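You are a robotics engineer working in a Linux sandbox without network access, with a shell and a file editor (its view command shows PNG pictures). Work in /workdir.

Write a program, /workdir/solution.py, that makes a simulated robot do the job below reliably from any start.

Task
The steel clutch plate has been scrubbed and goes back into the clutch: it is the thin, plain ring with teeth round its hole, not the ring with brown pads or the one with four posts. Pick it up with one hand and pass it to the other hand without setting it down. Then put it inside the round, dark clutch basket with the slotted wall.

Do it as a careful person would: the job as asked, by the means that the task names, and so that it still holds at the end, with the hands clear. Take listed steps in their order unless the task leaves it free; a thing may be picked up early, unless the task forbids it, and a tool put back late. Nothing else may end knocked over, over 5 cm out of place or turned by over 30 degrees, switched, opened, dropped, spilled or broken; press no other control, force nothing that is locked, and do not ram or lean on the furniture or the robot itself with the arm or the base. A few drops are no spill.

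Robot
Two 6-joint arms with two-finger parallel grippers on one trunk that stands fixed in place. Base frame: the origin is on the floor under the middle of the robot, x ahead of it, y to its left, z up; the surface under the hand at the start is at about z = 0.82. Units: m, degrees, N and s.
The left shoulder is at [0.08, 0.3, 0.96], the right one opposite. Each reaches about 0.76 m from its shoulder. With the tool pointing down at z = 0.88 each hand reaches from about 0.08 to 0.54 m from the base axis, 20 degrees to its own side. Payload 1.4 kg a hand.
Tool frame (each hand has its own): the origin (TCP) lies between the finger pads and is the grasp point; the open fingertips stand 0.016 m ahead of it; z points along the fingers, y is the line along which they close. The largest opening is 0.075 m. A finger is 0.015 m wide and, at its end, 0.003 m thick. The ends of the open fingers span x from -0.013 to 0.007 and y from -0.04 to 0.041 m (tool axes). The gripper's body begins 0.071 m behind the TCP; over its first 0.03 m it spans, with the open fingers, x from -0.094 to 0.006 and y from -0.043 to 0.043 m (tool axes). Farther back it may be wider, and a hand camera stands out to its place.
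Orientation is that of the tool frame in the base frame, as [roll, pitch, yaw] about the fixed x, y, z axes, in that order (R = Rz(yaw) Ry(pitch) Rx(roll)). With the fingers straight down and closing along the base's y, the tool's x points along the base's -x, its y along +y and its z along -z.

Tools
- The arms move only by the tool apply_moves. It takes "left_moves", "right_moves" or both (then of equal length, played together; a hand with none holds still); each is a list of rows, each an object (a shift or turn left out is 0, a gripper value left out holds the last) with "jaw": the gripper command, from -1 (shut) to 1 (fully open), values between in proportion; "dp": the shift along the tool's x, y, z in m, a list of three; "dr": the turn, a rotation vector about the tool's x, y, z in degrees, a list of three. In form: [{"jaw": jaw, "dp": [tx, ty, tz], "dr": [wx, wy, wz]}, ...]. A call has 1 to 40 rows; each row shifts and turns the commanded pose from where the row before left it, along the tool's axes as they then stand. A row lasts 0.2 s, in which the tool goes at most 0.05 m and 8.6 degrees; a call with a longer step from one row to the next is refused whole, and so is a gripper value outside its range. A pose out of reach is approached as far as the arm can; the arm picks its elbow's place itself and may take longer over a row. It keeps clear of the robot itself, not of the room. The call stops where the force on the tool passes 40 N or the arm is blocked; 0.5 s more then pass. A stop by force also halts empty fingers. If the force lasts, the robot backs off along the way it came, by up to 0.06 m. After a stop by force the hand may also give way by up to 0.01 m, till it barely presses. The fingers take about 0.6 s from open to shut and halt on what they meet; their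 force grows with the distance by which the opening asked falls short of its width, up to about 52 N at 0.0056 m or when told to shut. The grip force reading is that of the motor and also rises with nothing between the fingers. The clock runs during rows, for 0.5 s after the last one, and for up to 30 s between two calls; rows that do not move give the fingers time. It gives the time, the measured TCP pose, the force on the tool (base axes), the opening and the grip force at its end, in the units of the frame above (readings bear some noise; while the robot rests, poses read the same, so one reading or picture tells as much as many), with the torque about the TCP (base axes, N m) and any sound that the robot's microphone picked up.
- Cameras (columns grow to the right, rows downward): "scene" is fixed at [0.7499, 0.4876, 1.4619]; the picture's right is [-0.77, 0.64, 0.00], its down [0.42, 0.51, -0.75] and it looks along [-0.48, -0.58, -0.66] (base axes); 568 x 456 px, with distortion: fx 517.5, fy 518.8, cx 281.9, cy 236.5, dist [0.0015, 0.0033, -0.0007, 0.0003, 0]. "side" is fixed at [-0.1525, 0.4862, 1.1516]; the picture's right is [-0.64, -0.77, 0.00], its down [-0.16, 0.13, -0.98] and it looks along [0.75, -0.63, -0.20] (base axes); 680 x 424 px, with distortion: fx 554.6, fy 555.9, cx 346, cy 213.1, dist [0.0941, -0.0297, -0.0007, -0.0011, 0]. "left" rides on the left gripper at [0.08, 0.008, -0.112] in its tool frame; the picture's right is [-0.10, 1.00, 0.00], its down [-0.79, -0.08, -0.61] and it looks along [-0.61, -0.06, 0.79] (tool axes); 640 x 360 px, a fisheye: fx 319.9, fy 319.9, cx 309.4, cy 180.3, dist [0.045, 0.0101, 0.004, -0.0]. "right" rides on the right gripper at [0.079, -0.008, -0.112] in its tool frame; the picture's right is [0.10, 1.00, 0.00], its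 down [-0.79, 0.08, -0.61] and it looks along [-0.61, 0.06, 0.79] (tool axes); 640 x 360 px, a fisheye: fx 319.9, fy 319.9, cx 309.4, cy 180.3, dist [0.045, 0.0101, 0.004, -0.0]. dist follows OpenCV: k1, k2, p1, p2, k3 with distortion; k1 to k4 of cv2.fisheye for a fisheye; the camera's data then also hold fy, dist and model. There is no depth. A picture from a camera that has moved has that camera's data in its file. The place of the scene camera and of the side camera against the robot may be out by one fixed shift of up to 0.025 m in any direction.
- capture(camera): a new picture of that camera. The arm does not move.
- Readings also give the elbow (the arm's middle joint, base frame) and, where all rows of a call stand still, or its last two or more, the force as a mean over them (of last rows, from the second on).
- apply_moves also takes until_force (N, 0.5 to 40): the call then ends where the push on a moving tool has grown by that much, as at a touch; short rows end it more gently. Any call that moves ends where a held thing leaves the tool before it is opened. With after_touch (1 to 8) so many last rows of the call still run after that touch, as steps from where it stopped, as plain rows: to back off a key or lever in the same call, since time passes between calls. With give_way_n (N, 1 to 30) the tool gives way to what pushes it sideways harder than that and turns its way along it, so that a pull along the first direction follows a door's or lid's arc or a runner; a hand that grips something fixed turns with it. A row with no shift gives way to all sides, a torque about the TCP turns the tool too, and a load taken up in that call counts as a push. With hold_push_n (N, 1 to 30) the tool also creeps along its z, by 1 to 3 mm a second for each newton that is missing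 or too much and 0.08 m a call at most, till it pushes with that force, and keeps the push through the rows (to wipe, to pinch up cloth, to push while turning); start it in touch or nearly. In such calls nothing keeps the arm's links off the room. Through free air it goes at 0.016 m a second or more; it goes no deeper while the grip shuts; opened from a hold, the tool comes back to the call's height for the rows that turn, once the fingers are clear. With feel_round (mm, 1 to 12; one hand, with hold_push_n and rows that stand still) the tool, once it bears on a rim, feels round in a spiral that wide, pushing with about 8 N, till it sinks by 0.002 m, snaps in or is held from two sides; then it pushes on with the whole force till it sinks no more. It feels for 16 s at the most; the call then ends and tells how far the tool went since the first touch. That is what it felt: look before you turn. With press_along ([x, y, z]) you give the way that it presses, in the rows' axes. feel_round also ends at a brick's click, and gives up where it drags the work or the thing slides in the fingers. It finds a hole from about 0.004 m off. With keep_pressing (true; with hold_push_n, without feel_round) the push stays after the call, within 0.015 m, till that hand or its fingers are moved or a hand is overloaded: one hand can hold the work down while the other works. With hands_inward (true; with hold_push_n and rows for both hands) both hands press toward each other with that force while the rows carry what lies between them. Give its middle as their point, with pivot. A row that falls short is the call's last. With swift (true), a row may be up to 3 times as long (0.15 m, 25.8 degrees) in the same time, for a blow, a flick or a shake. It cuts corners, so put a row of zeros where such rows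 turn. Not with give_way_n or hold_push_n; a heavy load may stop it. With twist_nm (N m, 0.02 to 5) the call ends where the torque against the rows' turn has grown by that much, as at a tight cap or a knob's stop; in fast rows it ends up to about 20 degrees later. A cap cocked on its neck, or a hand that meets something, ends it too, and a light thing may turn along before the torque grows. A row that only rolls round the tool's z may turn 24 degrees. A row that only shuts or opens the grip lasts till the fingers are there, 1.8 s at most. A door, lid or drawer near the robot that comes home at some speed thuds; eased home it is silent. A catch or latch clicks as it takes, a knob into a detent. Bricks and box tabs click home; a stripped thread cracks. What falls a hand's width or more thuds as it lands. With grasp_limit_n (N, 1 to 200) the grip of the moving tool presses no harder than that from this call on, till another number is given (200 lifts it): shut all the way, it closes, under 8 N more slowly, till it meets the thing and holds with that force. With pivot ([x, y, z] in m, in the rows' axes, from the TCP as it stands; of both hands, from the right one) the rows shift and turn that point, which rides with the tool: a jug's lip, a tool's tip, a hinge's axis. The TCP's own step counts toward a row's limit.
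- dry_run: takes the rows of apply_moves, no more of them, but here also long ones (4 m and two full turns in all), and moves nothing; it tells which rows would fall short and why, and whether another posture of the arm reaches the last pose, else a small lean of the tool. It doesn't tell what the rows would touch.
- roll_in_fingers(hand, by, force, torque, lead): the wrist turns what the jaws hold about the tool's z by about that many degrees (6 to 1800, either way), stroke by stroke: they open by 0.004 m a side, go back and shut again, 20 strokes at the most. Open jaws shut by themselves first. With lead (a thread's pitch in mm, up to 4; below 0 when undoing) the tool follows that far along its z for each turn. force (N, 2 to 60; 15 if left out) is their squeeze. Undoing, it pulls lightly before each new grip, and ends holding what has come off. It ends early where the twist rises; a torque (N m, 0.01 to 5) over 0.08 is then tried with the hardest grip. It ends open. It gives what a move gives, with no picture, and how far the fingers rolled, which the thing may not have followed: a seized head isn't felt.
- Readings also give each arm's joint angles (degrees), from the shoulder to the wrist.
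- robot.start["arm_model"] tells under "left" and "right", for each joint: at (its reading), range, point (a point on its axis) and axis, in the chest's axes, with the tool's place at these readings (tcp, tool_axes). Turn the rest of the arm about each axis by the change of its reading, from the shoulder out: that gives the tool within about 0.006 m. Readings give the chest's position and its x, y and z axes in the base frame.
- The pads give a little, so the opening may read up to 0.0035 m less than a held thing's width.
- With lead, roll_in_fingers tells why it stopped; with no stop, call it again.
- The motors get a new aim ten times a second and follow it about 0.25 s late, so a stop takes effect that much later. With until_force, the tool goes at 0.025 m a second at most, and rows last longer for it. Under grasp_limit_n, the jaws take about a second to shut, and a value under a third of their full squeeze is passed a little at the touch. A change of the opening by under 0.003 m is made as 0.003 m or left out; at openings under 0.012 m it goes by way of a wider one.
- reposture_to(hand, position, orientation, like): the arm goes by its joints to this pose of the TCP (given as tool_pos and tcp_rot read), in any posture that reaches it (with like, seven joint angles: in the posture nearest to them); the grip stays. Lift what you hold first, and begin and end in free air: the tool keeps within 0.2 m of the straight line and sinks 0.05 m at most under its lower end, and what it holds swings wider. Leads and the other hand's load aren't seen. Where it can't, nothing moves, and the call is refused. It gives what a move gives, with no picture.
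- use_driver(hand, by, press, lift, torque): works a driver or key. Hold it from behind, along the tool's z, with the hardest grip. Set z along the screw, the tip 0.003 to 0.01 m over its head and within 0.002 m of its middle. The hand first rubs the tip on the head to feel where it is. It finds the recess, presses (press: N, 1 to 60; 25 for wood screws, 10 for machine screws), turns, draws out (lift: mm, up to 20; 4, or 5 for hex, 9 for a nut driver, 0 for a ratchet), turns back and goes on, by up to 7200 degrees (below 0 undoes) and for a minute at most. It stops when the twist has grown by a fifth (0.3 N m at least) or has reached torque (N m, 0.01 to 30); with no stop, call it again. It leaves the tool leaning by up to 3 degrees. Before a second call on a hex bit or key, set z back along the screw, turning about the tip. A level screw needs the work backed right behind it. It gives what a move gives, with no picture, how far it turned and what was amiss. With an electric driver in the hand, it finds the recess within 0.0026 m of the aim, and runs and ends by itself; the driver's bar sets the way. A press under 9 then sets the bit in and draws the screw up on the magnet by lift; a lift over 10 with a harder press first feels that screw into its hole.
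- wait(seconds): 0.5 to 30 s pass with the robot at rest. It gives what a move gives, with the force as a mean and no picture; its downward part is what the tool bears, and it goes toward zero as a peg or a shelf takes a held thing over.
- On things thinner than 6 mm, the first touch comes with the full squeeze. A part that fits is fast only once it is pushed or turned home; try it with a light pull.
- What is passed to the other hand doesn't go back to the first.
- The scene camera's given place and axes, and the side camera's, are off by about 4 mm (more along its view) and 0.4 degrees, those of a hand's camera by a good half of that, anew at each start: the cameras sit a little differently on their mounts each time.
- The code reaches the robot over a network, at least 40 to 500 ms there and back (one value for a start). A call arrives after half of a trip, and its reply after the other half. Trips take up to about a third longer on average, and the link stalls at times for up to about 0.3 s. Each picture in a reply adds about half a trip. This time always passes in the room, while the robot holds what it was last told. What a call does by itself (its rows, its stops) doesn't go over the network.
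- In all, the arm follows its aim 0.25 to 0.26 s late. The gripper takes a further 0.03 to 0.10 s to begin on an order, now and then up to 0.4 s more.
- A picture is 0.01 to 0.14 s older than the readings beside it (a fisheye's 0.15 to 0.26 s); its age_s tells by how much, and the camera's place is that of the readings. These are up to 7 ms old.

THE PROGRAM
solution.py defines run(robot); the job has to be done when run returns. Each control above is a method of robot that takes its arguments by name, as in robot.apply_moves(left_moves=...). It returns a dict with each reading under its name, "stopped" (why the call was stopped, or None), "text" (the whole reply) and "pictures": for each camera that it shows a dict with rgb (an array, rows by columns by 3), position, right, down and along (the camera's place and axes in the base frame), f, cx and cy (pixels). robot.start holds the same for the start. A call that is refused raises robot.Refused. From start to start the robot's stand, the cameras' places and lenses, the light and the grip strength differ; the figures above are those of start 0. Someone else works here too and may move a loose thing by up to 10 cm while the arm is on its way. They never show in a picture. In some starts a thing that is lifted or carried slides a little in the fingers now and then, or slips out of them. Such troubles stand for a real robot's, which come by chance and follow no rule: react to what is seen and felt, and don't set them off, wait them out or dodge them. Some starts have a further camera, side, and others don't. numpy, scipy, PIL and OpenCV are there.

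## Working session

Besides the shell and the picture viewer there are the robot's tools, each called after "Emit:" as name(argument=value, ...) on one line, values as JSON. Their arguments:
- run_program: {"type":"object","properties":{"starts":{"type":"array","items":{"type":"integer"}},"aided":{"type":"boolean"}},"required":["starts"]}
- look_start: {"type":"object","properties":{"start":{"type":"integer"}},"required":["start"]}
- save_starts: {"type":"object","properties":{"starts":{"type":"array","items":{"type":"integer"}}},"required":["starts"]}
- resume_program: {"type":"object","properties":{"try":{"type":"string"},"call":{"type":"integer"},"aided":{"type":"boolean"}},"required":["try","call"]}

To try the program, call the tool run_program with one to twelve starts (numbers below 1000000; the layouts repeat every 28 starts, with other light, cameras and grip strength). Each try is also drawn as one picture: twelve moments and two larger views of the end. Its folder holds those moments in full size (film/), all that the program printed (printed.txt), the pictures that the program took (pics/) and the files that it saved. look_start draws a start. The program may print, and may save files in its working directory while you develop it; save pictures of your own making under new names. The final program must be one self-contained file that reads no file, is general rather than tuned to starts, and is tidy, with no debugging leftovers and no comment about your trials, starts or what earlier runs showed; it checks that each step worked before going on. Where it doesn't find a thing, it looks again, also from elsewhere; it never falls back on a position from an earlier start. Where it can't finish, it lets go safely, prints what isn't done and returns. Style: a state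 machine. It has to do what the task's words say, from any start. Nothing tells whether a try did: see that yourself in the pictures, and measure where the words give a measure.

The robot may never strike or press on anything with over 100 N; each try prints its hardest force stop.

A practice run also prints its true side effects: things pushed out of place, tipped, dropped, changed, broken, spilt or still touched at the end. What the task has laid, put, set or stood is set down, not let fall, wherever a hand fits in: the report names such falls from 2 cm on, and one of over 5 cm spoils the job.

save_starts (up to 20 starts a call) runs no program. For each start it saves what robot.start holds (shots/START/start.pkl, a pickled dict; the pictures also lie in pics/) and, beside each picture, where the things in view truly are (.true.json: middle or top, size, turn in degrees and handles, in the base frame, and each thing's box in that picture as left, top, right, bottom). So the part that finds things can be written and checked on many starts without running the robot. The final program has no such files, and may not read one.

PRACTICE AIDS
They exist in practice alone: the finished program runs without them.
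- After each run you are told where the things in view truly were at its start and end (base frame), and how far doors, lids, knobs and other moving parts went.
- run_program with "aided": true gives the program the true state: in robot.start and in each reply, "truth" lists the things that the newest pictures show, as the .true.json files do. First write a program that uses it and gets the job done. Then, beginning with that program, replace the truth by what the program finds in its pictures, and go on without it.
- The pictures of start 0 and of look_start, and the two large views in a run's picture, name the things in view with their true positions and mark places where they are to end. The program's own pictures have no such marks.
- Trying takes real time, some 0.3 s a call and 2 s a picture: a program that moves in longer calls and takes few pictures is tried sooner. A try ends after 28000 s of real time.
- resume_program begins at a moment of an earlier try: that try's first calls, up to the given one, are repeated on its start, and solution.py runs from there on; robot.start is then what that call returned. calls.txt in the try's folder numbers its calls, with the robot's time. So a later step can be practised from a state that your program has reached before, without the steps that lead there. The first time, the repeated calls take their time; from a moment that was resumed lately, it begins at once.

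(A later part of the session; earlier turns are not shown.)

View /tmp/m0.png

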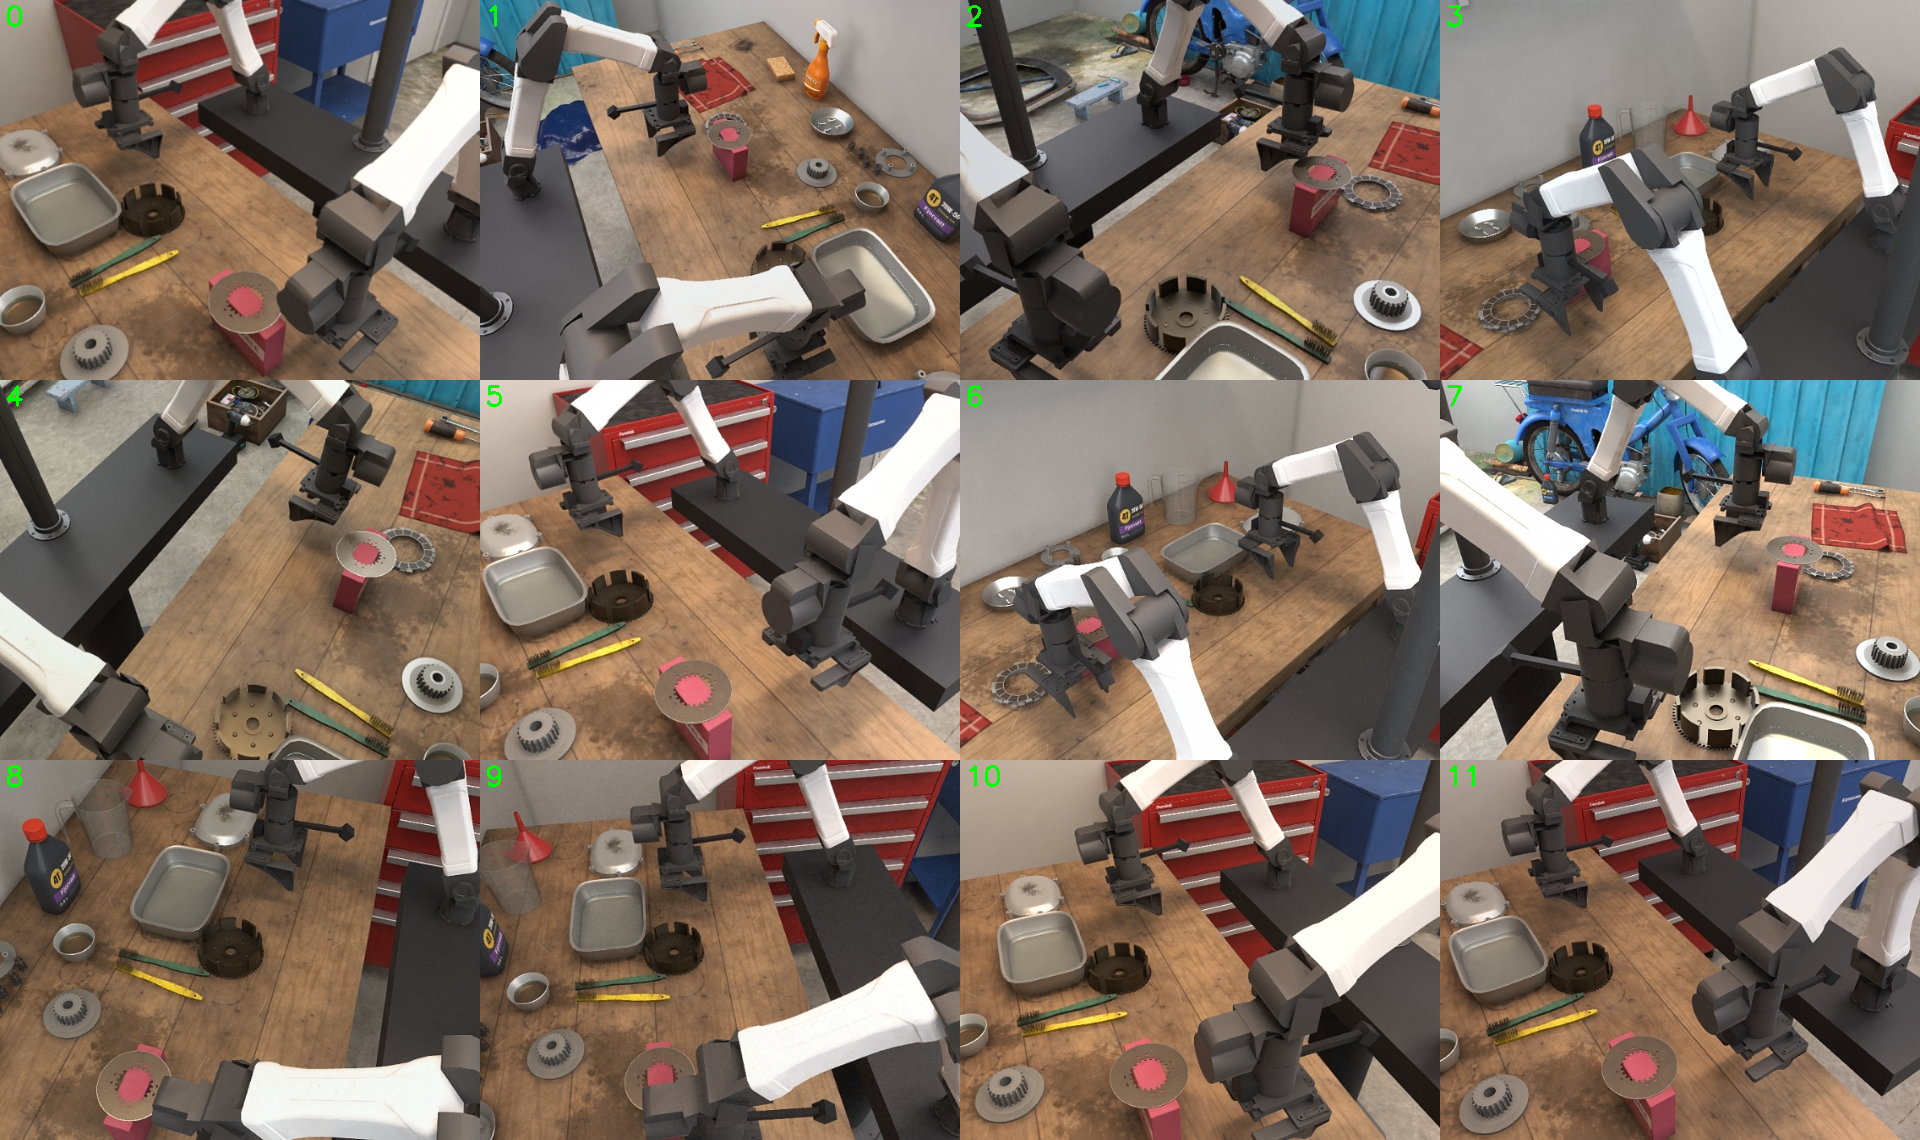

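View /tmp/m12.png

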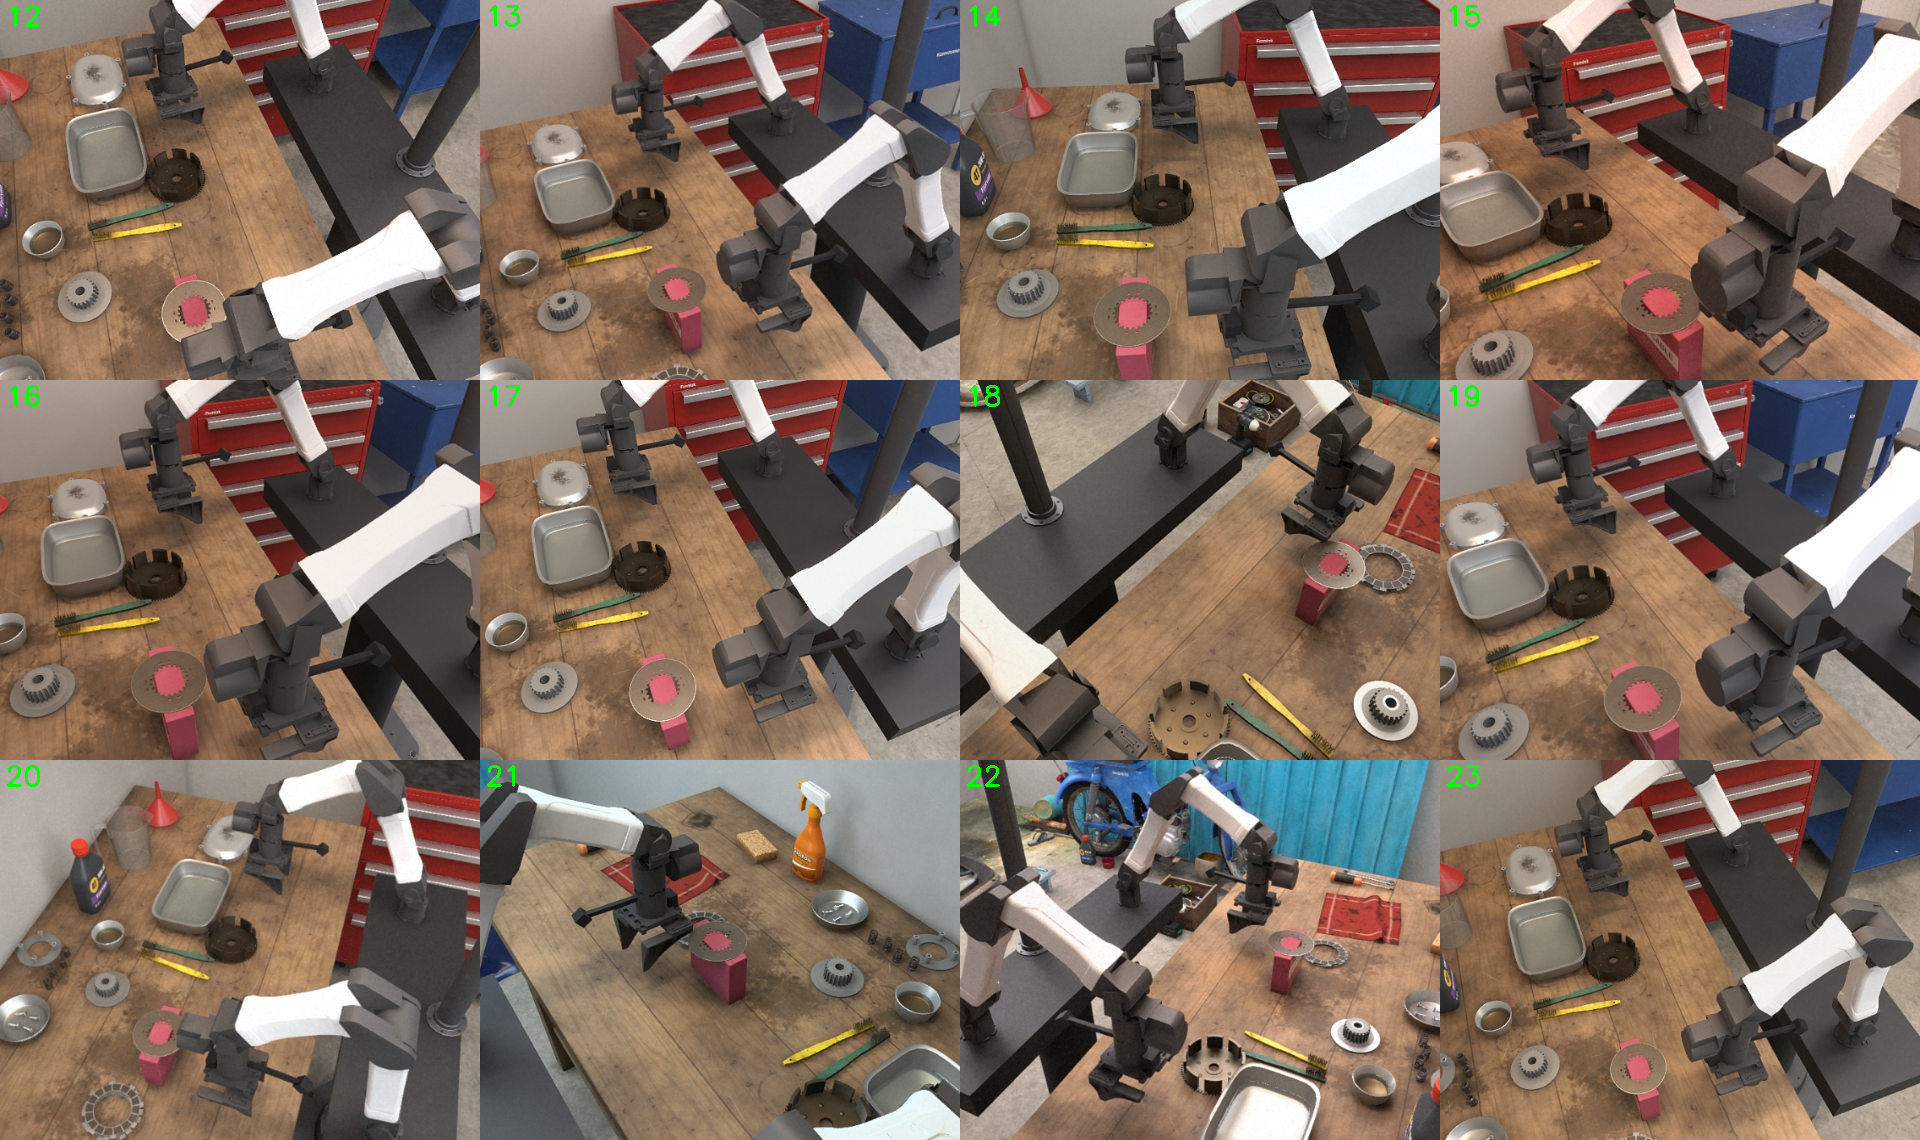

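```bash
cd /workdir; cat > crop.py <<'E'
import pickle,json,glob,sys
import numpy as np, cv2
rows=[]
for name in ('steel clutch plate','clutch basket'):
    r=[]
    for s in (2,4,7,18,15,14,8,22):
        d=pickle.load(open(f'shots/{s}/start.pkl','rb'))
        t=[t for t in json.load(open(f'shots/{s}/pics/000_scene.true.json'))['things'] if t['name']==name and 'box' in t][0]
        l,tp,rr,b=t['box']; cx,cy=(l+rr)//2,(tp+b)//2
        im=cv2.copyMakeBorder(d['pictures']['scene']['rgb'][...,::-1],100,100,100,100,0)
        r.append(cv2.resize(im[cy+100-60:cy+100+60,cx+100-60:cx+100+60],(480,480),interpolation=cv2.INTER_CUBIC))
    rows+= [np.hstack(r[:4]),np.hstack(r[4:])]
cv2.imwrite('/tmp/c.png',np.vstack(rows))
th={}
for s in range(0,28,3):
  for f in glob.glob(f'shots/{s}/pics/*.true.json'):
    if s==27: continue
    for t in json.load(open(f))['things']:
        t.pop('box',None)
        th[t['name']+str(t.get('size'))]=t
for t in th.values(): print(t)
E
python3 crop.py
```

```text
{'name': 'steel clutch plate', 'centre': [0.52, 0.2, 0.931], 'size': [0.108, 0.108, 0.002], 'yaw': 0.0, 'tilt': 0, 'foot_top_z': [0.93, 0.932]}
{'name': 'clutch basket', 'top': [0.48, -0.15, 0.825], 'size': [0.124, 0.124], 'yaw': 0.0}
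{'name': 'brake cable box', 'centre': [0.52, 0.2, 0.875], 'size': [0.13, 0.04, 0.11], 'yaw': 90.0, 'tilt': 0, 'foot_top_z': [0.82, 0.93]}
{'name': 'clutch basket', 'centre': [0.48, -0.15, 0.84], 'size': [0.134, 0.134, 0.04], 'yaw': 0.0, 'tilt': 0, 'foot_top_z': [0.82, 0.86]}
{'name': 'friction disc', 'centre': [0.578, 0.345, 0.822], 'size': [0.122, 0.122, 0.003], 'yaw': 0.0, 'tilt': 0, 'foot_top_z': [0.82, 0.823]}
{'name': 'wash tray', 'centre': [0.618, -0.255, 0.847], 'size': [0.238, 0.168, 0.055], 'yaw': 90.0, 'tilt': 0, 'foot_top_z': [0.82, 0.875]}
{'name': 'green nylon brush', 'centre': [0.598, -0.082, 0.83], 'size': [0.19, 0.016, 0.022], 'yaw': 0.0, 'tilt': 174, 'foot_top_z': [0.818, 0.843]}
{'name': 'sprocket cover', 'centre': [0.611, -0.543, 0.834], 'size': [0.223, 0.153, 0.028], 'yaw': 88.0, 'tilt': 0, 'foot_top_z': [0.82, 0.848]}
{'name': 'yellow wire brush', 'centre': [0.593, -0.039, 0.83], 'size': [0.19, 0.016, 0.022], 'yaw': -8.0, 'tilt': 174, 'foot_top_z': [0.818, 0.843]}
{'name': 'red rag', 'centre': [0.628, 0.57, 0.823], 'corners': [[0.721, 0.704, 0.821], [0.498, 0.673, 0.821], [0.532, 0.436, 0.821], [0.75, 0.47, 0.821]], 'top_z': 0.839, 'own_corners': [[0.532, 0.436, 0.821], [0.75, 0.47, 0.821], [0.721, 0.704, 0.821], [0.498, 0.673, 0.821]], 'lies_open': 0.99}
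{'name': 'clutch hub', 'centre': [0.718, 0.07, 0.837], 'size': [0.104, 0.104, 0.034], 'yaw': 0.0, 'tilt': 0, 'foot_top_z': [0.82, 0.854]}
{'name': 'right workbench drawer', 'centre': [0.521, -0.277, 0.678], 'handles': [[0.25, -0.277, 0.704]], 'moves': 'slides', 'axis': [-1.0, 0.0, 0.0], 'now': 0.0, 'shut_open': [0.0, 0.545]}
{'name': 'left workbench drawer', 'centre': [0.521, 0.418, 0.678], 'handles': [[0.25, 0.418, 0.704]], 'moves': 'slides', 'axis': [-1.0, 0.0, 0.0], 'now': 0.0, 'shut_open': [0.0, 0.545]}
{'name': 'oil dish', 'centre': [0.778, -0.07, 0.838], 'size': [0.08, 0.076, 0.037], 'yaw': 0.0, 'tilt': 0, 'foot_top_z': [0.82, 0.857]}
{'name': 'clutch bolt', 'centre': [0.839, 0.225, 0.828], 'size': [0.026, 0.01, 0.011], 'yaw': -12.0, 'tilt': 8, 'foot_top_z': [0.821, 0.836]}
```

View /tmp/c.png

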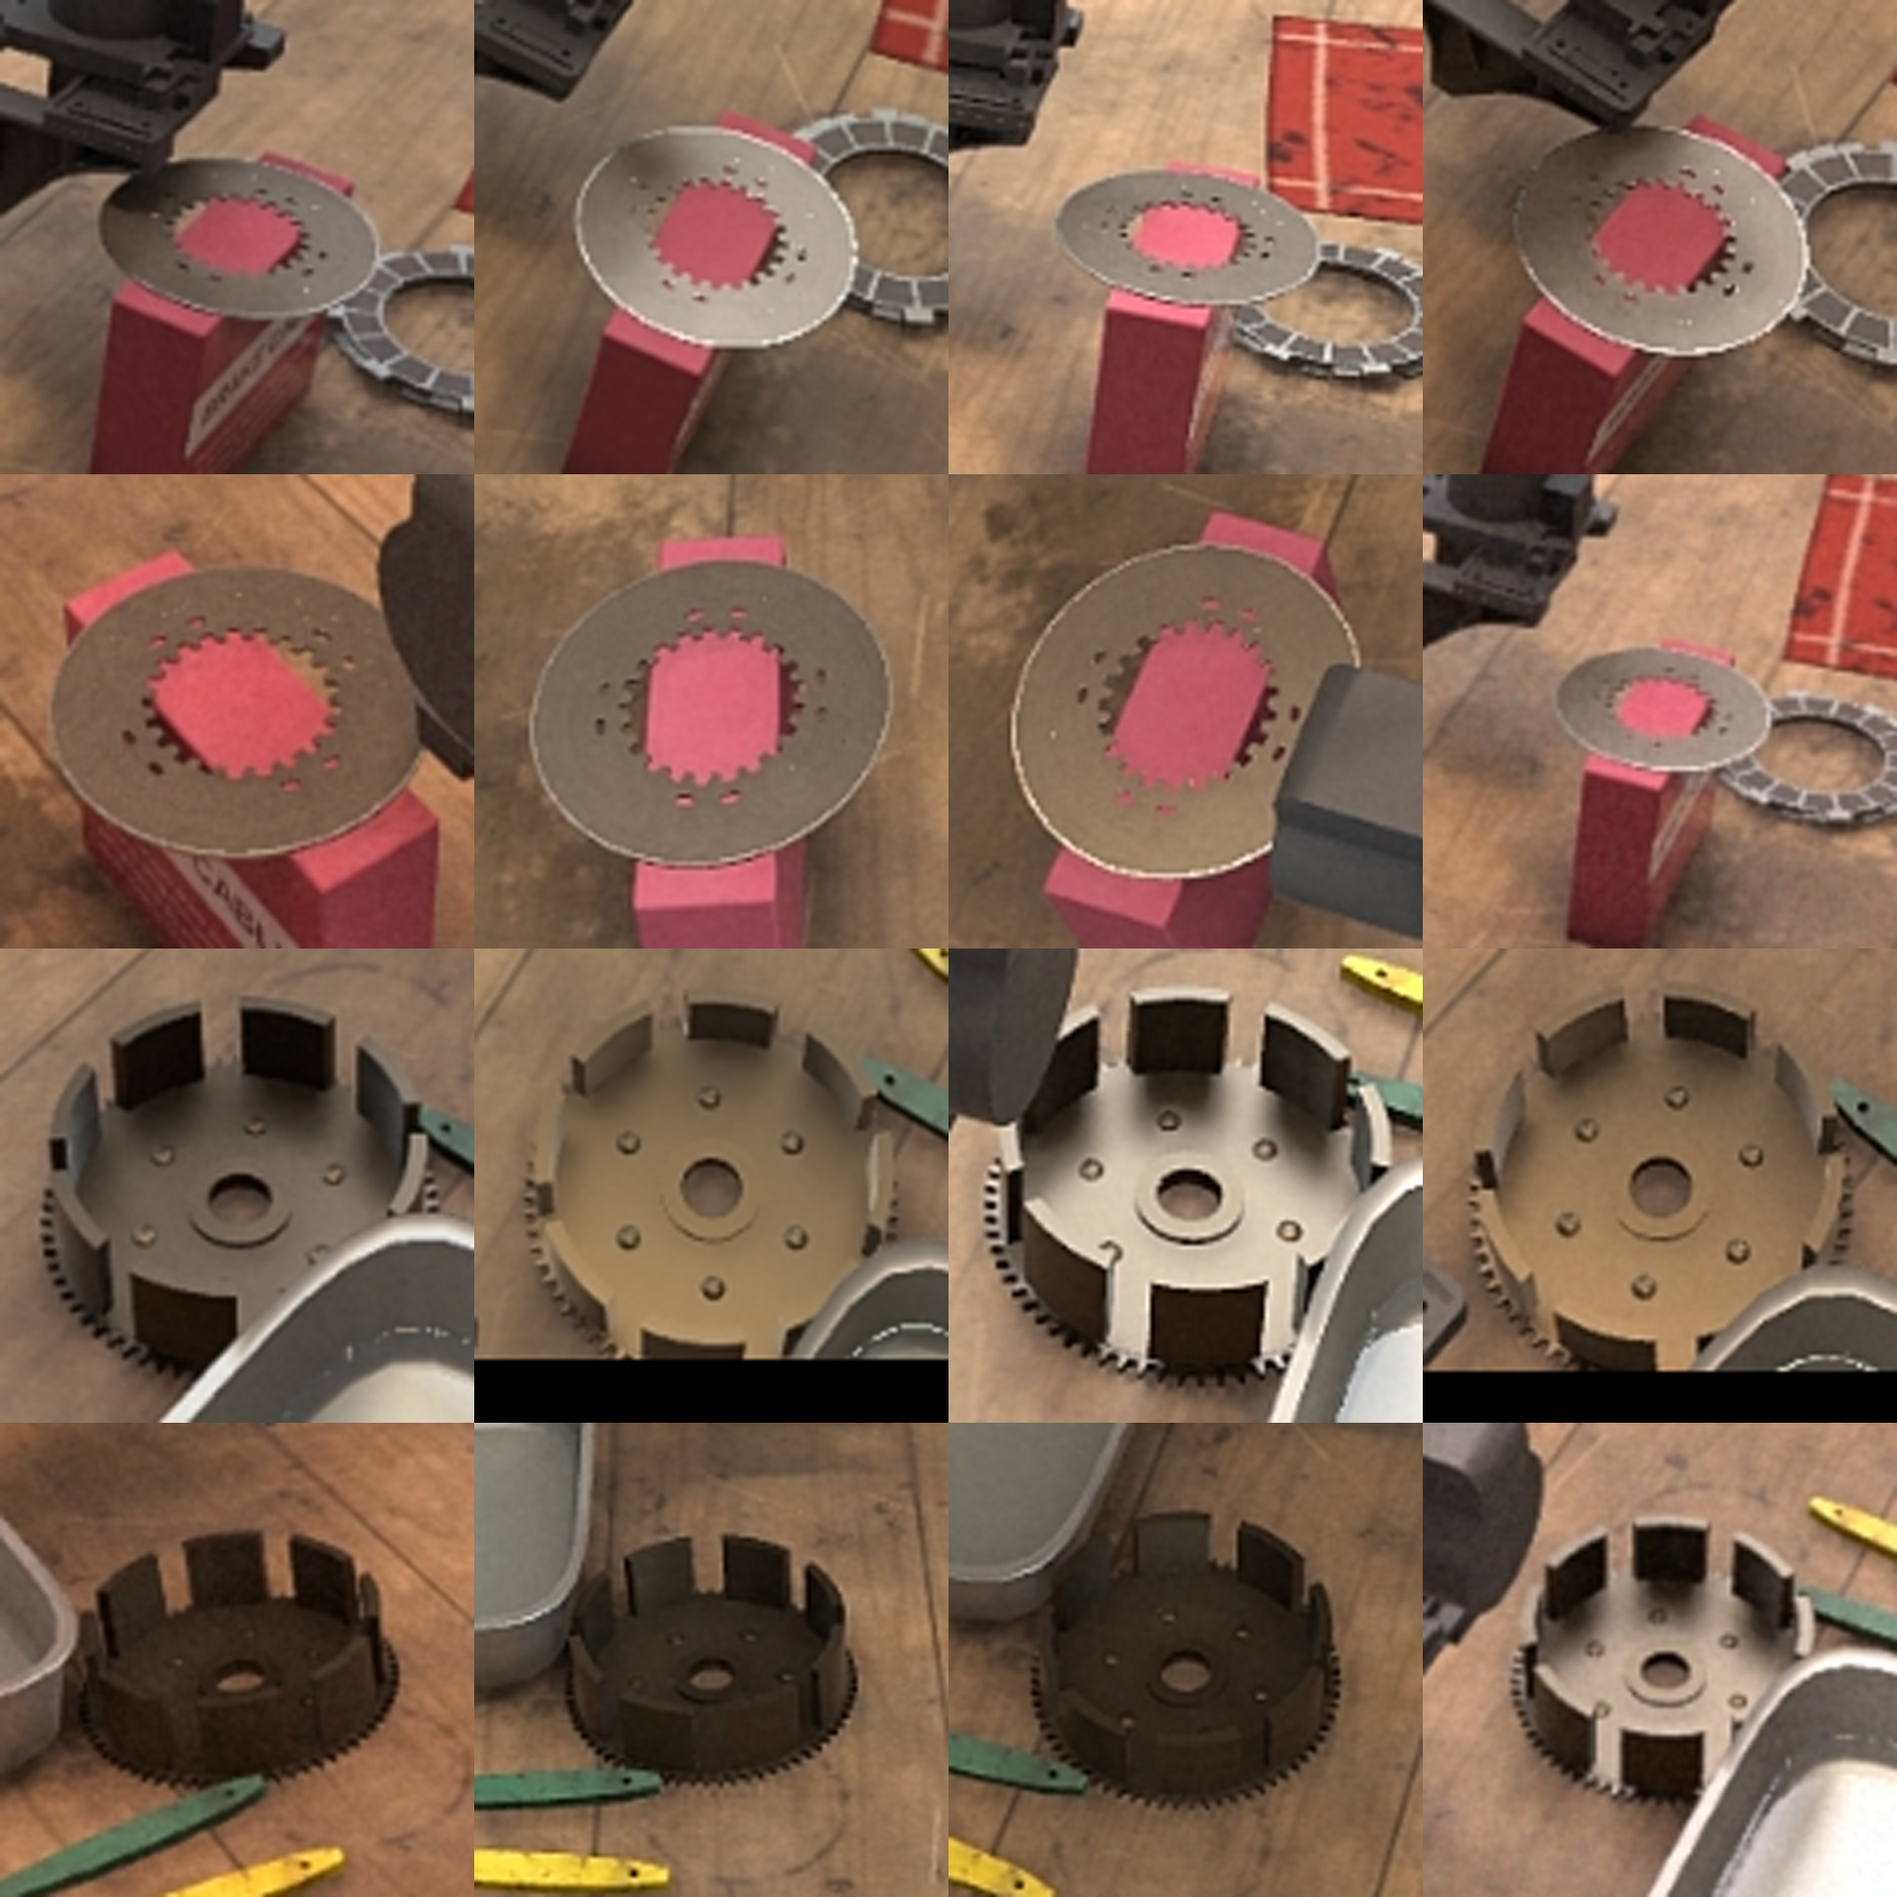

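```bash
mkdir -p /workdir/dev; cd /workdir/dev; cat > kin.py <<'E'
import numpy as np, pickle
from scipy.spatial.transform import Rotation as Rot
from scipy.optimize import least_squares
S=pickle.load(open('/workdir/shots/0/start.pkl','rb'))
def fk(hand,q,pts=False):
    m=S['arm_model'][hand]; R=np.eye(3); t=np.array(S['chest position'],float); P=[]
    for i in range(7):
        a=np.array(m['axis'][i]);p=np.array(m['point'][i])
        P.append(R@p+t)
        if not a.any(): continue
        Ri=Rot.from_rotvec(a/np.linalg.norm(a)*np.radians(q[i]-m['at'][i])).as_matrix()
        t=t+R@(p-Ri@p); R=R@Ri
    out=R@np.array(m['tcp'])+t, R@np.array(m['tool_axes']).T
    return out+(np.array(P),) if pts else out
def ik(hand,p,R,q0=None):
    m=S['arm_model'][hand]; idx=[0,1,3,4,5,6]; lo,hi=np.array(m['range'])[idx].T
    q0=np.array(m['at'] if q0 is None else q0)
    def f(x):
        q=np.zeros(7);q[idx]=x;pp,RR=fk(hand,q)
        return np.r_[(pp-p)*1000,np.degrees(Rot.from_matrix(RR@R.T).as_rotvec())*3]
    r=least_squares(f,np.clip(q0[idx],lo+.1,hi-.1),bounds=(lo,hi))
    q=np.zeros(7);q[idx]=r.x
    return q,np.linalg.norm(r.fun)
def frame(z,y):
    z=np.array(z,float);z/=np.linalg.norm(z);y=np.array(y,float);y-=z*(y@z);y/=np.linalg.norm(y)
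    return np.c_[np.cross(y,z),y,z]
if __name__=='__main__':
    np.set_printoptions(precision=2,suppress=True,linewidth=150)
    for c in ([.52,.2,.931],[.57,.2,.931],[.52,.25,.931],[.44,.2,.931],[.65,.2,.931],[.52,.1,.931]):
      for yaw in (0,-20):
        for up in (1,-1):
          for back in (0.04,0.1):
            z=np.array([np.cos(np.radians(yaw)),np.sin(np.radians(yaw)),0])
            q,e=ik('left',np.array(c)-z*back,frame(z,[0,0,up]))
            print(c,yaw,up,back,q.round(0),round(e,1),fk('left',q,True)[2][4])
E
python3 kin.py
```

```text
[0.52, 0.2, 0.931] 0 1 0.04 [ 30.  32.   0. 148. -88. 120. -89.] 5.2 [0.25 0.19 0.94]
[0.52, 0.2, 0.931] 0 1 0.1 [ 37.  23.   0. 160. -88. 128. -87.] 13.4 [0.2  0.2  0.95]
[0.52, 0.2, 0.931] 0 -1 0.04 [ 12.  26.   0. 156. -88. 102.  90.] 11.8 [0.24 0.26 0.95]
[0.52, 0.2, 0.931] 0 -1 0.1 [ 16.  15.   0. 169. -88. 107.  91.] 20.3 [0.19 0.26 0.97]
[0.52, 0.2, 0.931] -20 1 0.04 [ 16.  26.   0. 155. -88.  86. -90.] 11.7 [0.24 0.25 0.95]
[0.52, 0.2, 0.931] -20 1 0.1 [ 15.  15.   0. 169. -88.  85. -90.] 20.7 [0.19 0.27 0.97]
[0.52, 0.2, 0.931] -20 -1 0.04 [ -3.  30.   0. 151. -88.  67.  89.] 7.5 [0.27 0.31 0.94]
[0.52, 0.2, 0.931] -20 -1 0.1 [ -9.  21.   0. 163. -88.  61.  87.] 16.2 [0.22 0.32 0.96]
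[0.57, 0.2, 0.931] 0 1 0.04 [ 25.  37.   0. 137. -85. 115. -90.] 0.0 [0.3  0.19 0.93]
[0.57, 0.2, 0.931] 0 1 0.1 [ 31.  30.   0. 150. -88. 121. -89.] 6.8 [0.24 0.19 0.94]
[0.57, 0.2, 0.931] 0 -1 0.04 [ 10.  34.   0. 144. -88. 100.  90.] 2.0 [0.29 0.26 0.93]
[0.57, 0.2, 0.931] 0 -1 0.1 [ 13.  24.   0. 158. -88. 103.  90.] 13.5 [0.23 0.26 0.95]
[0.57, 0.2, 0.931] -20 1 0.04 [ 13.  35.   0. 144. -88.  83. -90.] 1.9 [0.29 0.25 0.93]
[0.57, 0.2, 0.931] -20 1 0.1 [ 12.  24.   0. 158. -88.  82. -90.] 13.6 [0.24 0.26 0.95]
[0.57, 0.2, 0.931] -20 -1 0.04 [ -2.  37.   0. 139. -86.  68.  90.] 0.0 [0.32 0.31 0.93]
[0.57, 0.2, 0.931] -20 -1 0.1 [ -7.  29.   0. 152. -88.  63.  88.] 8.2 [0.26 0.32 0.94]
[0.52, 0.25, 0.931] 0 1 0.04 [ 21.  28.   0. 153. -88. 111. -89.] 9.6 [0.25 0.23 0.95]
[0.52, 0.25, 0.931] 0 1 0.1 [ 26.  18.   0. 166. -88. 117. -87.] 17.9 [0.19 0.24 0.96]
[0.52, 0.25, 0.931] 0 -1 0.04 [  1.  25.   0. 157. -88.  91.  90.] 13.0 [0.24 0.3  0.95]
[0.52, 0.25, 0.931] 0 -1 0.1 [  2.  14.   0. 171. -88.  92.  89.] 21.5 [0.18 0.3  0.97]
[0.52, 0.25, 0.931] -20 1 0.04 [  5.  25.   0. 158. -88.  75. -91.] 13.1 [0.24 0.29 0.95]
[0.52, 0.25, 0.931] -20 1 0.1 [ -0.  14.   0. 170. -88.  70. -92.] 20.9 [0.18 0.3  0.97]
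[0.52, 0.25, 0.931] -20 -1 0.04 [-13.  31.   0. 149. -88.  57.  89.] 5.9 [0.27 0.35 0.94]
[0.52, 0.25, 0.931] -20 -1 0.1 [-20.  23.   0. 160. -88.  49.  86.] 13.3 [0.22 0.36 0.95]
[0.44, 0.2, 0.931] 0 1 0.04 [ 40.  21.   0. 163. -88. 131. -86.] 15.2 [0.18 0.2  0.96]
[0.44, 0.2, 0.931] 0 1 0.1 [ 52.  14.   0. 173. -88. 143. -82.] 17.9 [0.13 0.21 0.97]
[0.44, 0.2, 0.931] 0 -1 0.04 [ 18.  12.   0. 173. -88. 108.  91.] 22.2 [0.17 0.27 0.97]
[0.44, 0.2, 0.931] 0 -1 0.1 [ 33. -13.   0. 175. -57. 128.  97.] 52.3 [0.14 0.25 1.  ]
[0.44, 0.2, 0.931] -20 1 0.04 [ 23.  12.   0. 173. -88.  93. -89.] 22.4 [0.17 0.26 0.97]
[0.44, 0.2, 0.931] -20 1 0.1 [ 33.  10.   0. 175. -88. 111. -87.] 52.1 [0.15 0.24 0.97]
[0.44, 0.2, 0.931] -20 -1 0.04 [ -4.  16.   0. 169. -88.  66.  87.] 19.8 [0.19 0.31 0.97]
[0.44, 0.2, 0.931] -20 -1 0.1 [-16.  11.   0. 175. -88.  49.  84.] 30.6 [0.16 0.33 0.97]
[0.65, 0.2, 0.931] 0 1 0.04 [ 21.  45.   0. 118. -73. 111. -90.] 0.0 [0.37 0.18 0.93]
[0.65, 0.2, 0.931] 0 1 0.1 [ 24.  39.   0. 133. -82. 114. -90.] 0.0 [0.32 0.19 0.93]
[0.65, 0.2, 0.931] 0 -1 0.04 [  8.  42.   0. 124. -76.  98.  90.] 0.0 [0.37 0.25 0.93]
[0.65, 0.2, 0.931] 0 -1 0.1 [ 10.  37.   0. 139. -86. 100.  90.] 0.0 [0.31 0.26 0.93]
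[0.65, 0.2, 0.931] -20 1 0.04 [ 11.  42.   0. 124. -76.  81. -90.] 0.0 [0.37 0.24 0.93]
[0.65, 0.2, 0.931] -20 1 0.1 [  9.  37.   0. 139. -86.  79. -90.] 0.0 [0.31 0.26 0.93]
[0.65, 0.2, 0.931] -20 -1 0.04 [ -2.  45.   0. 118. -73.  68.  90.] 0.0 [0.4  0.31 0.93]
[0.65, 0.2, 0.931] -20 -1 0.1 [ -5.  39.   0. 132. -82.  65.  90.] 0.0 [0.34 0.33 0.93]
[0.52, 0.1, 0.931] 0 1 0.04 [ 44.  39.   0. 133. -82. 134. -90.] 0.0 [0.26 0.11 0.93]
[0.52, 0.1, 0.931] 0 1 0.1 [ 52.  35.   0. 143. -88. 142. -90.] 1.0 [0.21 0.11 0.93]
[0.52, 0.1, 0.931] 0 -1 0.04 [ 32.  33.   0. 147. -88. 122.  91.] 4.0 [0.25 0.18 0.94]
[0.52, 0.1, 0.931] 0 -1 0.1 [ 39.  25.   0. 158. -88. 130.  93.] 12.2 [0.2  0.19 0.95]
[0.52, 0.1, 0.931] -20 1 0.04 [ 34.  34.   0. 145. -88. 104. -90.] 3.0 [0.25 0.17 0.94]
[0.52, 0.1, 0.931] -20 1 0.1 [ 38.  24.   0. 159. -88. 108. -88.] 13.9 [0.2  0.19 0.95]
[0.52, 0.1, 0.931] -20 -1 0.04 [ 17.  32.   0. 148. -88.  87.  90.] 5.1 [0.27 0.23 0.94]
[0.52, 0.1, 0.931] -20 -1 0.1 [ 17.  21.   0. 161. -88.  86.  89.] 16.1 [0.22 0.25 0.96]
```

```bash
cd /workdir/dev; cat > k2.py <<'E'
from kin import *
np.set_printoptions(precision=2,suppress=True,linewidth=150)
for c in ([.52,.2,.931],[.52,.25,.931],[.57,.2,.931]):
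  for yaw in (-35,-50,-65,-80):
    for up in (1,-1):
      out=[]
      for back in (0.0,0.05):
        z=np.array([np.cos(np.radians(yaw)),np.sin(np.radians(yaw)),0])
        g=np.array(c)+[-.043,.012,0]
        q,e=ik('left',g-z*back,frame(z,[0,0,up]),[0,30,0,140,-80,60,-90*up])
        out+=[q.round(0),round(e,1)]
      print(c[:2],yaw,up,*out)
E
python3 k2.py
```

```text
[0.52, 0.2] -35 1 [  6.  26.   0. 156. -88.  61. -92.] 11.6 [ -0.  18.   0. 166. -88.  54. -93.] 17.3
[0.52, 0.2] -35 -1 [ -8.  35.   0. 144. -88.  47.  89.] 1.6 [-15.  29.   0. 152. -88.  39.  87.] 7.0
[0.52, 0.2] -50 1 [ -2.  30.   0. 152. -88.  37. -93.] 6.5 [-12.  26.   0. 158. -88.  28. -95.] 8.8
[0.52, 0.2] -50 -1 [-11.  39.   0. 134. -83.  29.  90.] 0.0 [-19.  37.   0. 139. -86.  21.  90.] 0.0
[0.52, 0.2] -65 1 [ -8.  35.   0. 144. -88.  17. -91.] 0.7 [-17.  34.   0. 147. -88.   8. -92.] 0.8
[0.52, 0.2] -65 -1 [-12.  43.   0. 122. -75.  13.  90.] 0.0 [-19.  42.   0. 124. -77.   6.  90.] 0.0
[0.52, 0.2] -80 1 [ -10.   31.    0.  133.  -46.    2. -118.] 7.6 [ -17.   29.    0.  137.  -48.    2. -118.] 27.5
[0.52, 0.2] -80 -1 [-11.  60.   0.  66.  88.   2. -34.] 5.0 [-17.  57.   0.  71.  88.   4. -36.] 18.6
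[0.52, 0.25] -35 1 [ -5.  26.   0. 156. -88.  50. -93.] 10.9 [-14.  20.   0. 165. -88.  41. -95.] 14.8
[0.52, 0.25] -35 -1 [-17.  36.   0. 141. -88.  38.  90.] 0.0 [-25.  32.   0. 148. -88.  30.  88.] 3.7
[0.52, 0.25] -50 1 [-13.  31.   0. 150. -88.  27. -93.] 4.6 [-22.  29.   0. 155. -88.  18. -95.] 5.1
[0.52, 0.25] -50 -1 [-19.  40.   0. 130. -80.  21.  90.] 0.0 [-27.  39.   0. 134. -83.  13.  90.] 0.0
[0.52, 0.25] -65 1 [-17.  36.   0. 141. -87.   8. -90.] 0.0 [-25.  35.   0. 144. -87.   2. -91.] 7.1
[0.52, 0.25] -65 -1 [-19.  45.   0. 118. -73.   6.  90.] 0.0 [-26.  54.   0.  78.  88.   2. -41.] 4.8
[0.52, 0.25] -80 1 [-16.  39.   0. 136. -88.   2. -87.] 27.2 [ -22.   29.    0.  137.  -47.    2. -118.] 46.8
[0.52, 0.25] -80 -1 [-17.  59.   0.  67.  88.   4. -34.] 18.4 [-23.  57.   0.  69.  88.   8. -35.] 34.7
[0.57, 0.2] -35 1 [  5.  34.   0. 145. -88.  60. -90.] 2.2 [ -0.  27.   0. 155. -88.  55. -92.] 9.9
[0.57, 0.2] -35 -1 [ -7.  39.   0. 132. -81.  48.  90.] 0.0 [-13.  36.   0. 141. -87.  42.  90.] 0.0
[0.57, 0.2] -50 1 [ -2.  37.   0. 140. -86.  38. -90.] 0.0 [-10.  33.   0. 147. -88.  30. -91.] 2.8
[0.57, 0.2] -50 -1 [-10.  44.   0. 121. -74.  30.  90.] 0.0 [-16.  41.   0. 127. -78.  24.  90.] 0.0
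[0.57, 0.2] -65 1 [ -7.  40.   0. 131. -81.  18. -90.] 0.0 [-15.  38.   0. 135. -83.  10. -90.] 0.0
[0.57, 0.2] -65 -1 [-11.  49.   0. 108. -67.  14.  90.] 0.0 [-17.  48.   0. 111. -69.   8.  90.] 0.0
[0.57, 0.2] -80 1 [ -9.  43.   0. 122. -75.   2. -90.] 4.4 [ -15.   35.    0.  123.  -41.    2. -118.] 22.2
[0.57, 0.2] -80 -1 [-10.  55.   0.  95. -62.   2.  91.] 5.5 [-16.  67.   0.  50.  88.   2. -25.] 15.9
```

```bash
cd /workdir/dev; cat > explib.py <<'E'
import numpy as np, pickle
from scipy.spatial.transform import Rotation as Rot
np.set_printoptions(precision=4,suppress=True,linewidth=170)
def frame(z,y):
    z=np.array(z,float);z/=np.linalg.norm(z);y=np.array(y,float);y-=z*(y@z);y/=np.linalg.norm(y)
    return np.c_[np.cross(y,z),y,z]
DOWN=frame([0,0,-1],[0,1,0])
def Rz(a): return Rot.from_euler('z',a,degrees=True).as_matrix()
def Ry(a): return Rot.from_euler('y',a,degrees=True).as_matrix()
def Rx(a): return Rot.from_euler('x',a,degrees=True).as_matrix()
class X:
    def __init__(s,robot):
        s.r=robot; s.last=robot.start; s.log=[('start',robot.start)]
        s.cmd={h:s.pose(h) for h in('left','right')}
    def pose(s,h):
        return np.array(s.last[h+'_tool_pos']),Rot.from_euler('xyz',s.last[h+'_tcp_rot'],degrees=True).as_matrix()
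    def go(s,tag='',step=0.03,rstep=8,jaw=None,hold=0,kw={},**tg):
        n=1
        for h,(p,R) in tg.items():
            p0,R0=s.cmd[h]
            n=max(n,int(np.ceil(np.linalg.norm(np.array(p)-p0)/step)),int(np.ceil(np.degrees(Rot.from_matrix(R0.T@R).magnitude())/rstep)))
        a={}
        for h,(p,R) in tg.items():
            p0,R0=s.cmd[h]; rv=Rot.from_matrix(R0.T@R).as_rotvec()/n; rows=[]
            for i in range(n):
                Ri=R0@Rot.from_rotvec(rv*i).as_matrix()
                row={'dp':(Ri.T@(np.array(p)-p0)/n).tolist(),'dr':np.degrees(rv).tolist()}
                if jaw is not None: row['jaw']=jaw
                rows.append(row)
            rows+=[{'dp':[0,0,0]}]*hold
            a[h+'_moves']=rows; s.cmd[h]=(np.array(p,float),R)
        r=s.r.apply_moves(**a,**kw); s.last=r; s.log.append((tag,r))
        for h in tg:
            p,R=s.pose(h)
            print(tag,h,'t',r['time_s'],'err mm',((p-s.cmd[h][0])*1000).round(1),'deg',np.degrees(Rot.from_matrix(R@s.cmd[h][1].T).as_rotvec()).round(1),'F',r[h+'_contact_force'],'w',r[h+'_width'],r[h+'_finger_force'],r['stopped'],list(r.get('pictures',{})))
        return r
    def cap(s,c,tag=''):
        r=s.r.capture(camera=c); s.log.append((tag+':'+c,r)); return r
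    def save(s):
        pickle.dump(s.log,open('log.pkl','wb'))
E
cat explib.py > ../solution.py; cat >> ../solution.py <<'E'
def run(robot):
    x=X(robot)
    try:
        r=x.go('up',left=([.36,.3,1.03],DOWN),right=([.36,-.3,1.03],DOWN)); print(r['text']); print(list(r))
        for i in range(3): x.go('zero',left=x.cmd['left'],right=x.cmd['right'])
        for i in range(4): x.go('mm',left=(x.cmd['left'][0]+[0,0,.002],DOWN),right=(x.cmd['right'][0]+[0,.002,0],DOWN))
        x.go('survey',left=([.42,.2,1.03],DOWN),right=([.40,-.15,.97],DOWN))
        r=x.cap('left','survey'); print(r['text']); print(list(r))
        x.cap('right','survey');x.cap('scene','survey')
        x.go('b1',right=([.46,-.15,.91],DOWN));x.cap('right','b1')
        x.go('b2',right=([.46,-.19,.88],DOWN));x.cap('right','b2')
        x.go('b3',right=([.42,-.15,.88],DOWN));x.cap('right','b3')
        x.go('b4',right=([.40,-.15,1.0],DOWN))
        Rp=Rz(-45)@frame([1,0,0],[0,0,-1])
        x.go('p1',left=([.43,.27,1.02],Rp));x.cap('left','p1');x.cap('scene','p1');x.cap('side','p1')
        x.go('p2',left=([.43,.27,.97],Rp));x.cap('left','p2')
        x.go('p3',left=([.43,.27,.935],Rp));x.cap('left','p3');x.cap('scene','p3');x.cap('side','p3')
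        x.go('p4',left=([.43,.27,1.0],Rp))
        x.go('h1',left=([.42,.03,.93],Rp),right=([.40,-.03,1.05],DOWN));x.cap('right','h1');x.cap('scene','h1');x.cap('left','h1')
    finally:
        x.save()
E
```

```text
(no output)
```

Emit:
run_program(starts=[0], aided=true)

```text
start 0: the program ran to its end; ended at 21 s after 34 calls; force stops 0; side effects: none; picture: runs/003_start0/film.png
truly, at the start (base frame, m): steel clutch plate middle [0.52, 0.2, 0.931], turned 0.0 degrees; clutch basket top [0.48, -0.15, 0.825], turned 0.0 degrees; brake cable box middle [0.52, 0.2, 0.875], turned 90.0 degrees; clutch basket middle [0.48, -0.15, 0.84], turned 0.0 degrees; friction disc middle [0.578, 0.341, 0.828], turned 26.0 degrees; friction disc middle [0.578, 0.343, 0.825], turned 13.0 degrees; friction disc middle [0.578, 0.345, 0.822], turned 0.0 degrees; wash tray middle [0.618, -0.255, 0.847], turned 90.0 degrees; green nylon brush middle [0.598, -0.082, 0.83], turned 0.0 degrees; sprocket cover middle [0.611, -0.543, 0.834], turned 88.0 degrees; yellow wire brush middle [0.593, -0.039, 0.83], turned -8.0 degrees; red rag middle [0.628, 0.57, 0.823], its own corners [[0.532, 0.436, 0.821], [0.75, 0.47, 0.821], [0.721, 0.704, 0.821], [0.498, 0.673, 0.821]], 99% lying open; clutch hub middle [0.718, 0.07, 0.837], turned 0.0 degrees
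truly, at the end (base frame, m): steel clutch plate middle [0.52, 0.2, 0.931], turned 0.0 degrees; clutch basket top [0.48, -0.15, 0.825], turned 0.0 degrees; brake cable box middle [0.52, 0.2, 0.875], turned 90.0 degrees; clutch basket middle [0.48, -0.15, 0.84], turned 0.0 degrees; friction disc middle [0.578, 0.341, 0.828], turned 26.0 degrees; friction disc middle [0.578, 0.343, 0.825], turned 13.0 degrees; friction disc middle [0.578, 0.345, 0.822], turned 0.0 degrees; wash tray middle [0.618, -0.255, 0.847], turned 90.0 degrees; green nylon brush middle [0.598, -0.082, 0.83], turned 0.0 degrees; yellow wire brush middle [0.593, -0.039, 0.83], turned -8.0 degrees; red rag middle [0.628, 0.57, 0.823], its own corners [[0.532, 0.436, 0.821], [0.75, 0.47, 0.821], [0.721, 0.704, 0.821], [0.498, 0.673, 0.821]], 99% lying open; sprocket cover middle [0.611, -0.543, 0.834], turned 88.0 degrees; clutch hub middle [0.718, 0.07, 0.837], turned 0.0 degrees
1.9] deg [ 0.3 -0.4 -0.2] F [-1.2, 1.2, -1.5] w 0.075 0.0 None []
zero right t 3.2 err mm [  2.5  -1.3 -12.5] deg [-0.3  0.9  0.1] F [-0.6, -1.2, -2.1] w 0.075 0.1 None []
zero left t 4.0 err mm [  4.8   1.  -11.8] deg [ 0.3 -0.4 -0.2] F [-0.6, 0.9, -2.4] w 0.075 0.0 None []
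zero right t 4.0 err mm [  2.5  -1.3 -12.4] deg [-0.3  0.9  0.1] F [0.3, -0.7, -1.3] w 0.075 0.0 None []
mm left t 4.8 err mm [  5.1   1.2 -13.5] deg [ 0.3 -0.4 -0.1] F [-0.3, 0.8, -2.0] w 0.075 0.0 None []
mm right t 4.8 err mm [  2.3  -2.2 -12.6] deg [-0.3  0.9  0.1] F [0.5, -0.4, -0.6] w 0.075 0.0 None []
mm left t 5.5 err mm [  5.2   1.2 -14.4] deg [ 0.3 -0.7 -0.2] F [1.5, 0.0, -0.2] w 0.075 0.0 None []
mm right t 5.5 err mm [  2.2  -2.1 -11.8] deg [-0.3  0.7  0.2] F [3.0, -1.4, -0.6] w 0.075 0.1 None []
mm left t 6.3 err mm [  5.2   1.2 -16.3] deg [ 0.3 -0.7 -0.2] F [2.0, 0.2, -1.3] w 0.075 0.1 None []
mm right t 6.3 err mm [  2.3  -3.  -11.7] deg [-0.2  0.7  0.2] F [-0.5, -0.1, -2.2] w 0.075 0.0 None []
mm left t 7.0 err mm [  5.2   1.1 -18.2] deg [ 0.3 -0.7 -0.2] F [-0.1, 0.4, -2.5] w 0.075 0.2 None []
mm right t 7.0 err mm [  2.3  -3.  -11.7] deg [-0.2  0.7  0.2] F [0.7, -0.2, -0.3] w 0.075 0.1 None []
survey left t 8.0 err mm [-47.   84.4  -7.3] deg [ 0.1 -2.  -0.1] F [-5.2, 0.9, -4.1] w 0.075 0.1 None []
survey right t 8.0 err mm [-26.8 -96.5  34.8] deg [-0.1 -0.1  0.3] F [-1.4, -1.2, 0.4] w 0.075 0.0 None []
taken
['stopped', 'text', 'taken', 'truth', 'pictures']
b1 right t 9.4 err mm [-31.  -93.5  34.2] deg [-0.2  0.3  0. ] F [-9.2, -0.9, -2.8] w 0.075 0.1 None []
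b2 right t 10.4 err mm [-24.5 -92.5  37.7] deg [-0.2 -0.7 -0. ] F [1.9, 1.0, 2.8] w 0.075 0.0 None []
b3 right t 11.5 err mm [-24.  -95.3  31. ] deg [-0.2  0.2  0.3] F [6.9, -0.6, 0.4] w 0.075 0.1 None []
b4 right t 13.1 err mm [-22.  -95.9  10.7] deg [-0.3  0.9  0.2] F [6.3, -0.2, 1.7] w 0.075 0.0 None []
p1 left t 16.3 err mm [-48.2  80.8  -7. ] deg [ 5.4  1.2 -2. ] F [0.9, 2.4, 0.8] w 0.075 0.1 None []
p2 left t 17.6 err mm [-51.4  84.5  -6.3] deg [ 5.7  1.2 -1.9] F [-2.1, -2.4, 1.3] w 0.075 0.0 None []
p3 left t 18.6 err mm [-51.1  87.3  -4.9] deg [ 5.3  1.6 -1.8] F [-1.5, -1.8, 2.9] w 0.075 0.1 None []
p4 left t 20.0 err mm [-50.5  83.7 -10.7] deg [ 4.6  1.8 -1.6] F [0.3, -1.7, -2.8] w 0.075 0.0 None []
h1 left t 20.9 err mm [-43.2 296.8  58.6] deg [ 4.8  0.7 -2. ] F [-2.4, -0.1, 1.8] w 0.075 0.0 None []
h1 right t 20.9 err mm [ -23.3 -208.5  -37.5] deg [-0.2  0.6  0.3] F [0.5, 0.0, -3.3] w 0.075 0.1 None []
```

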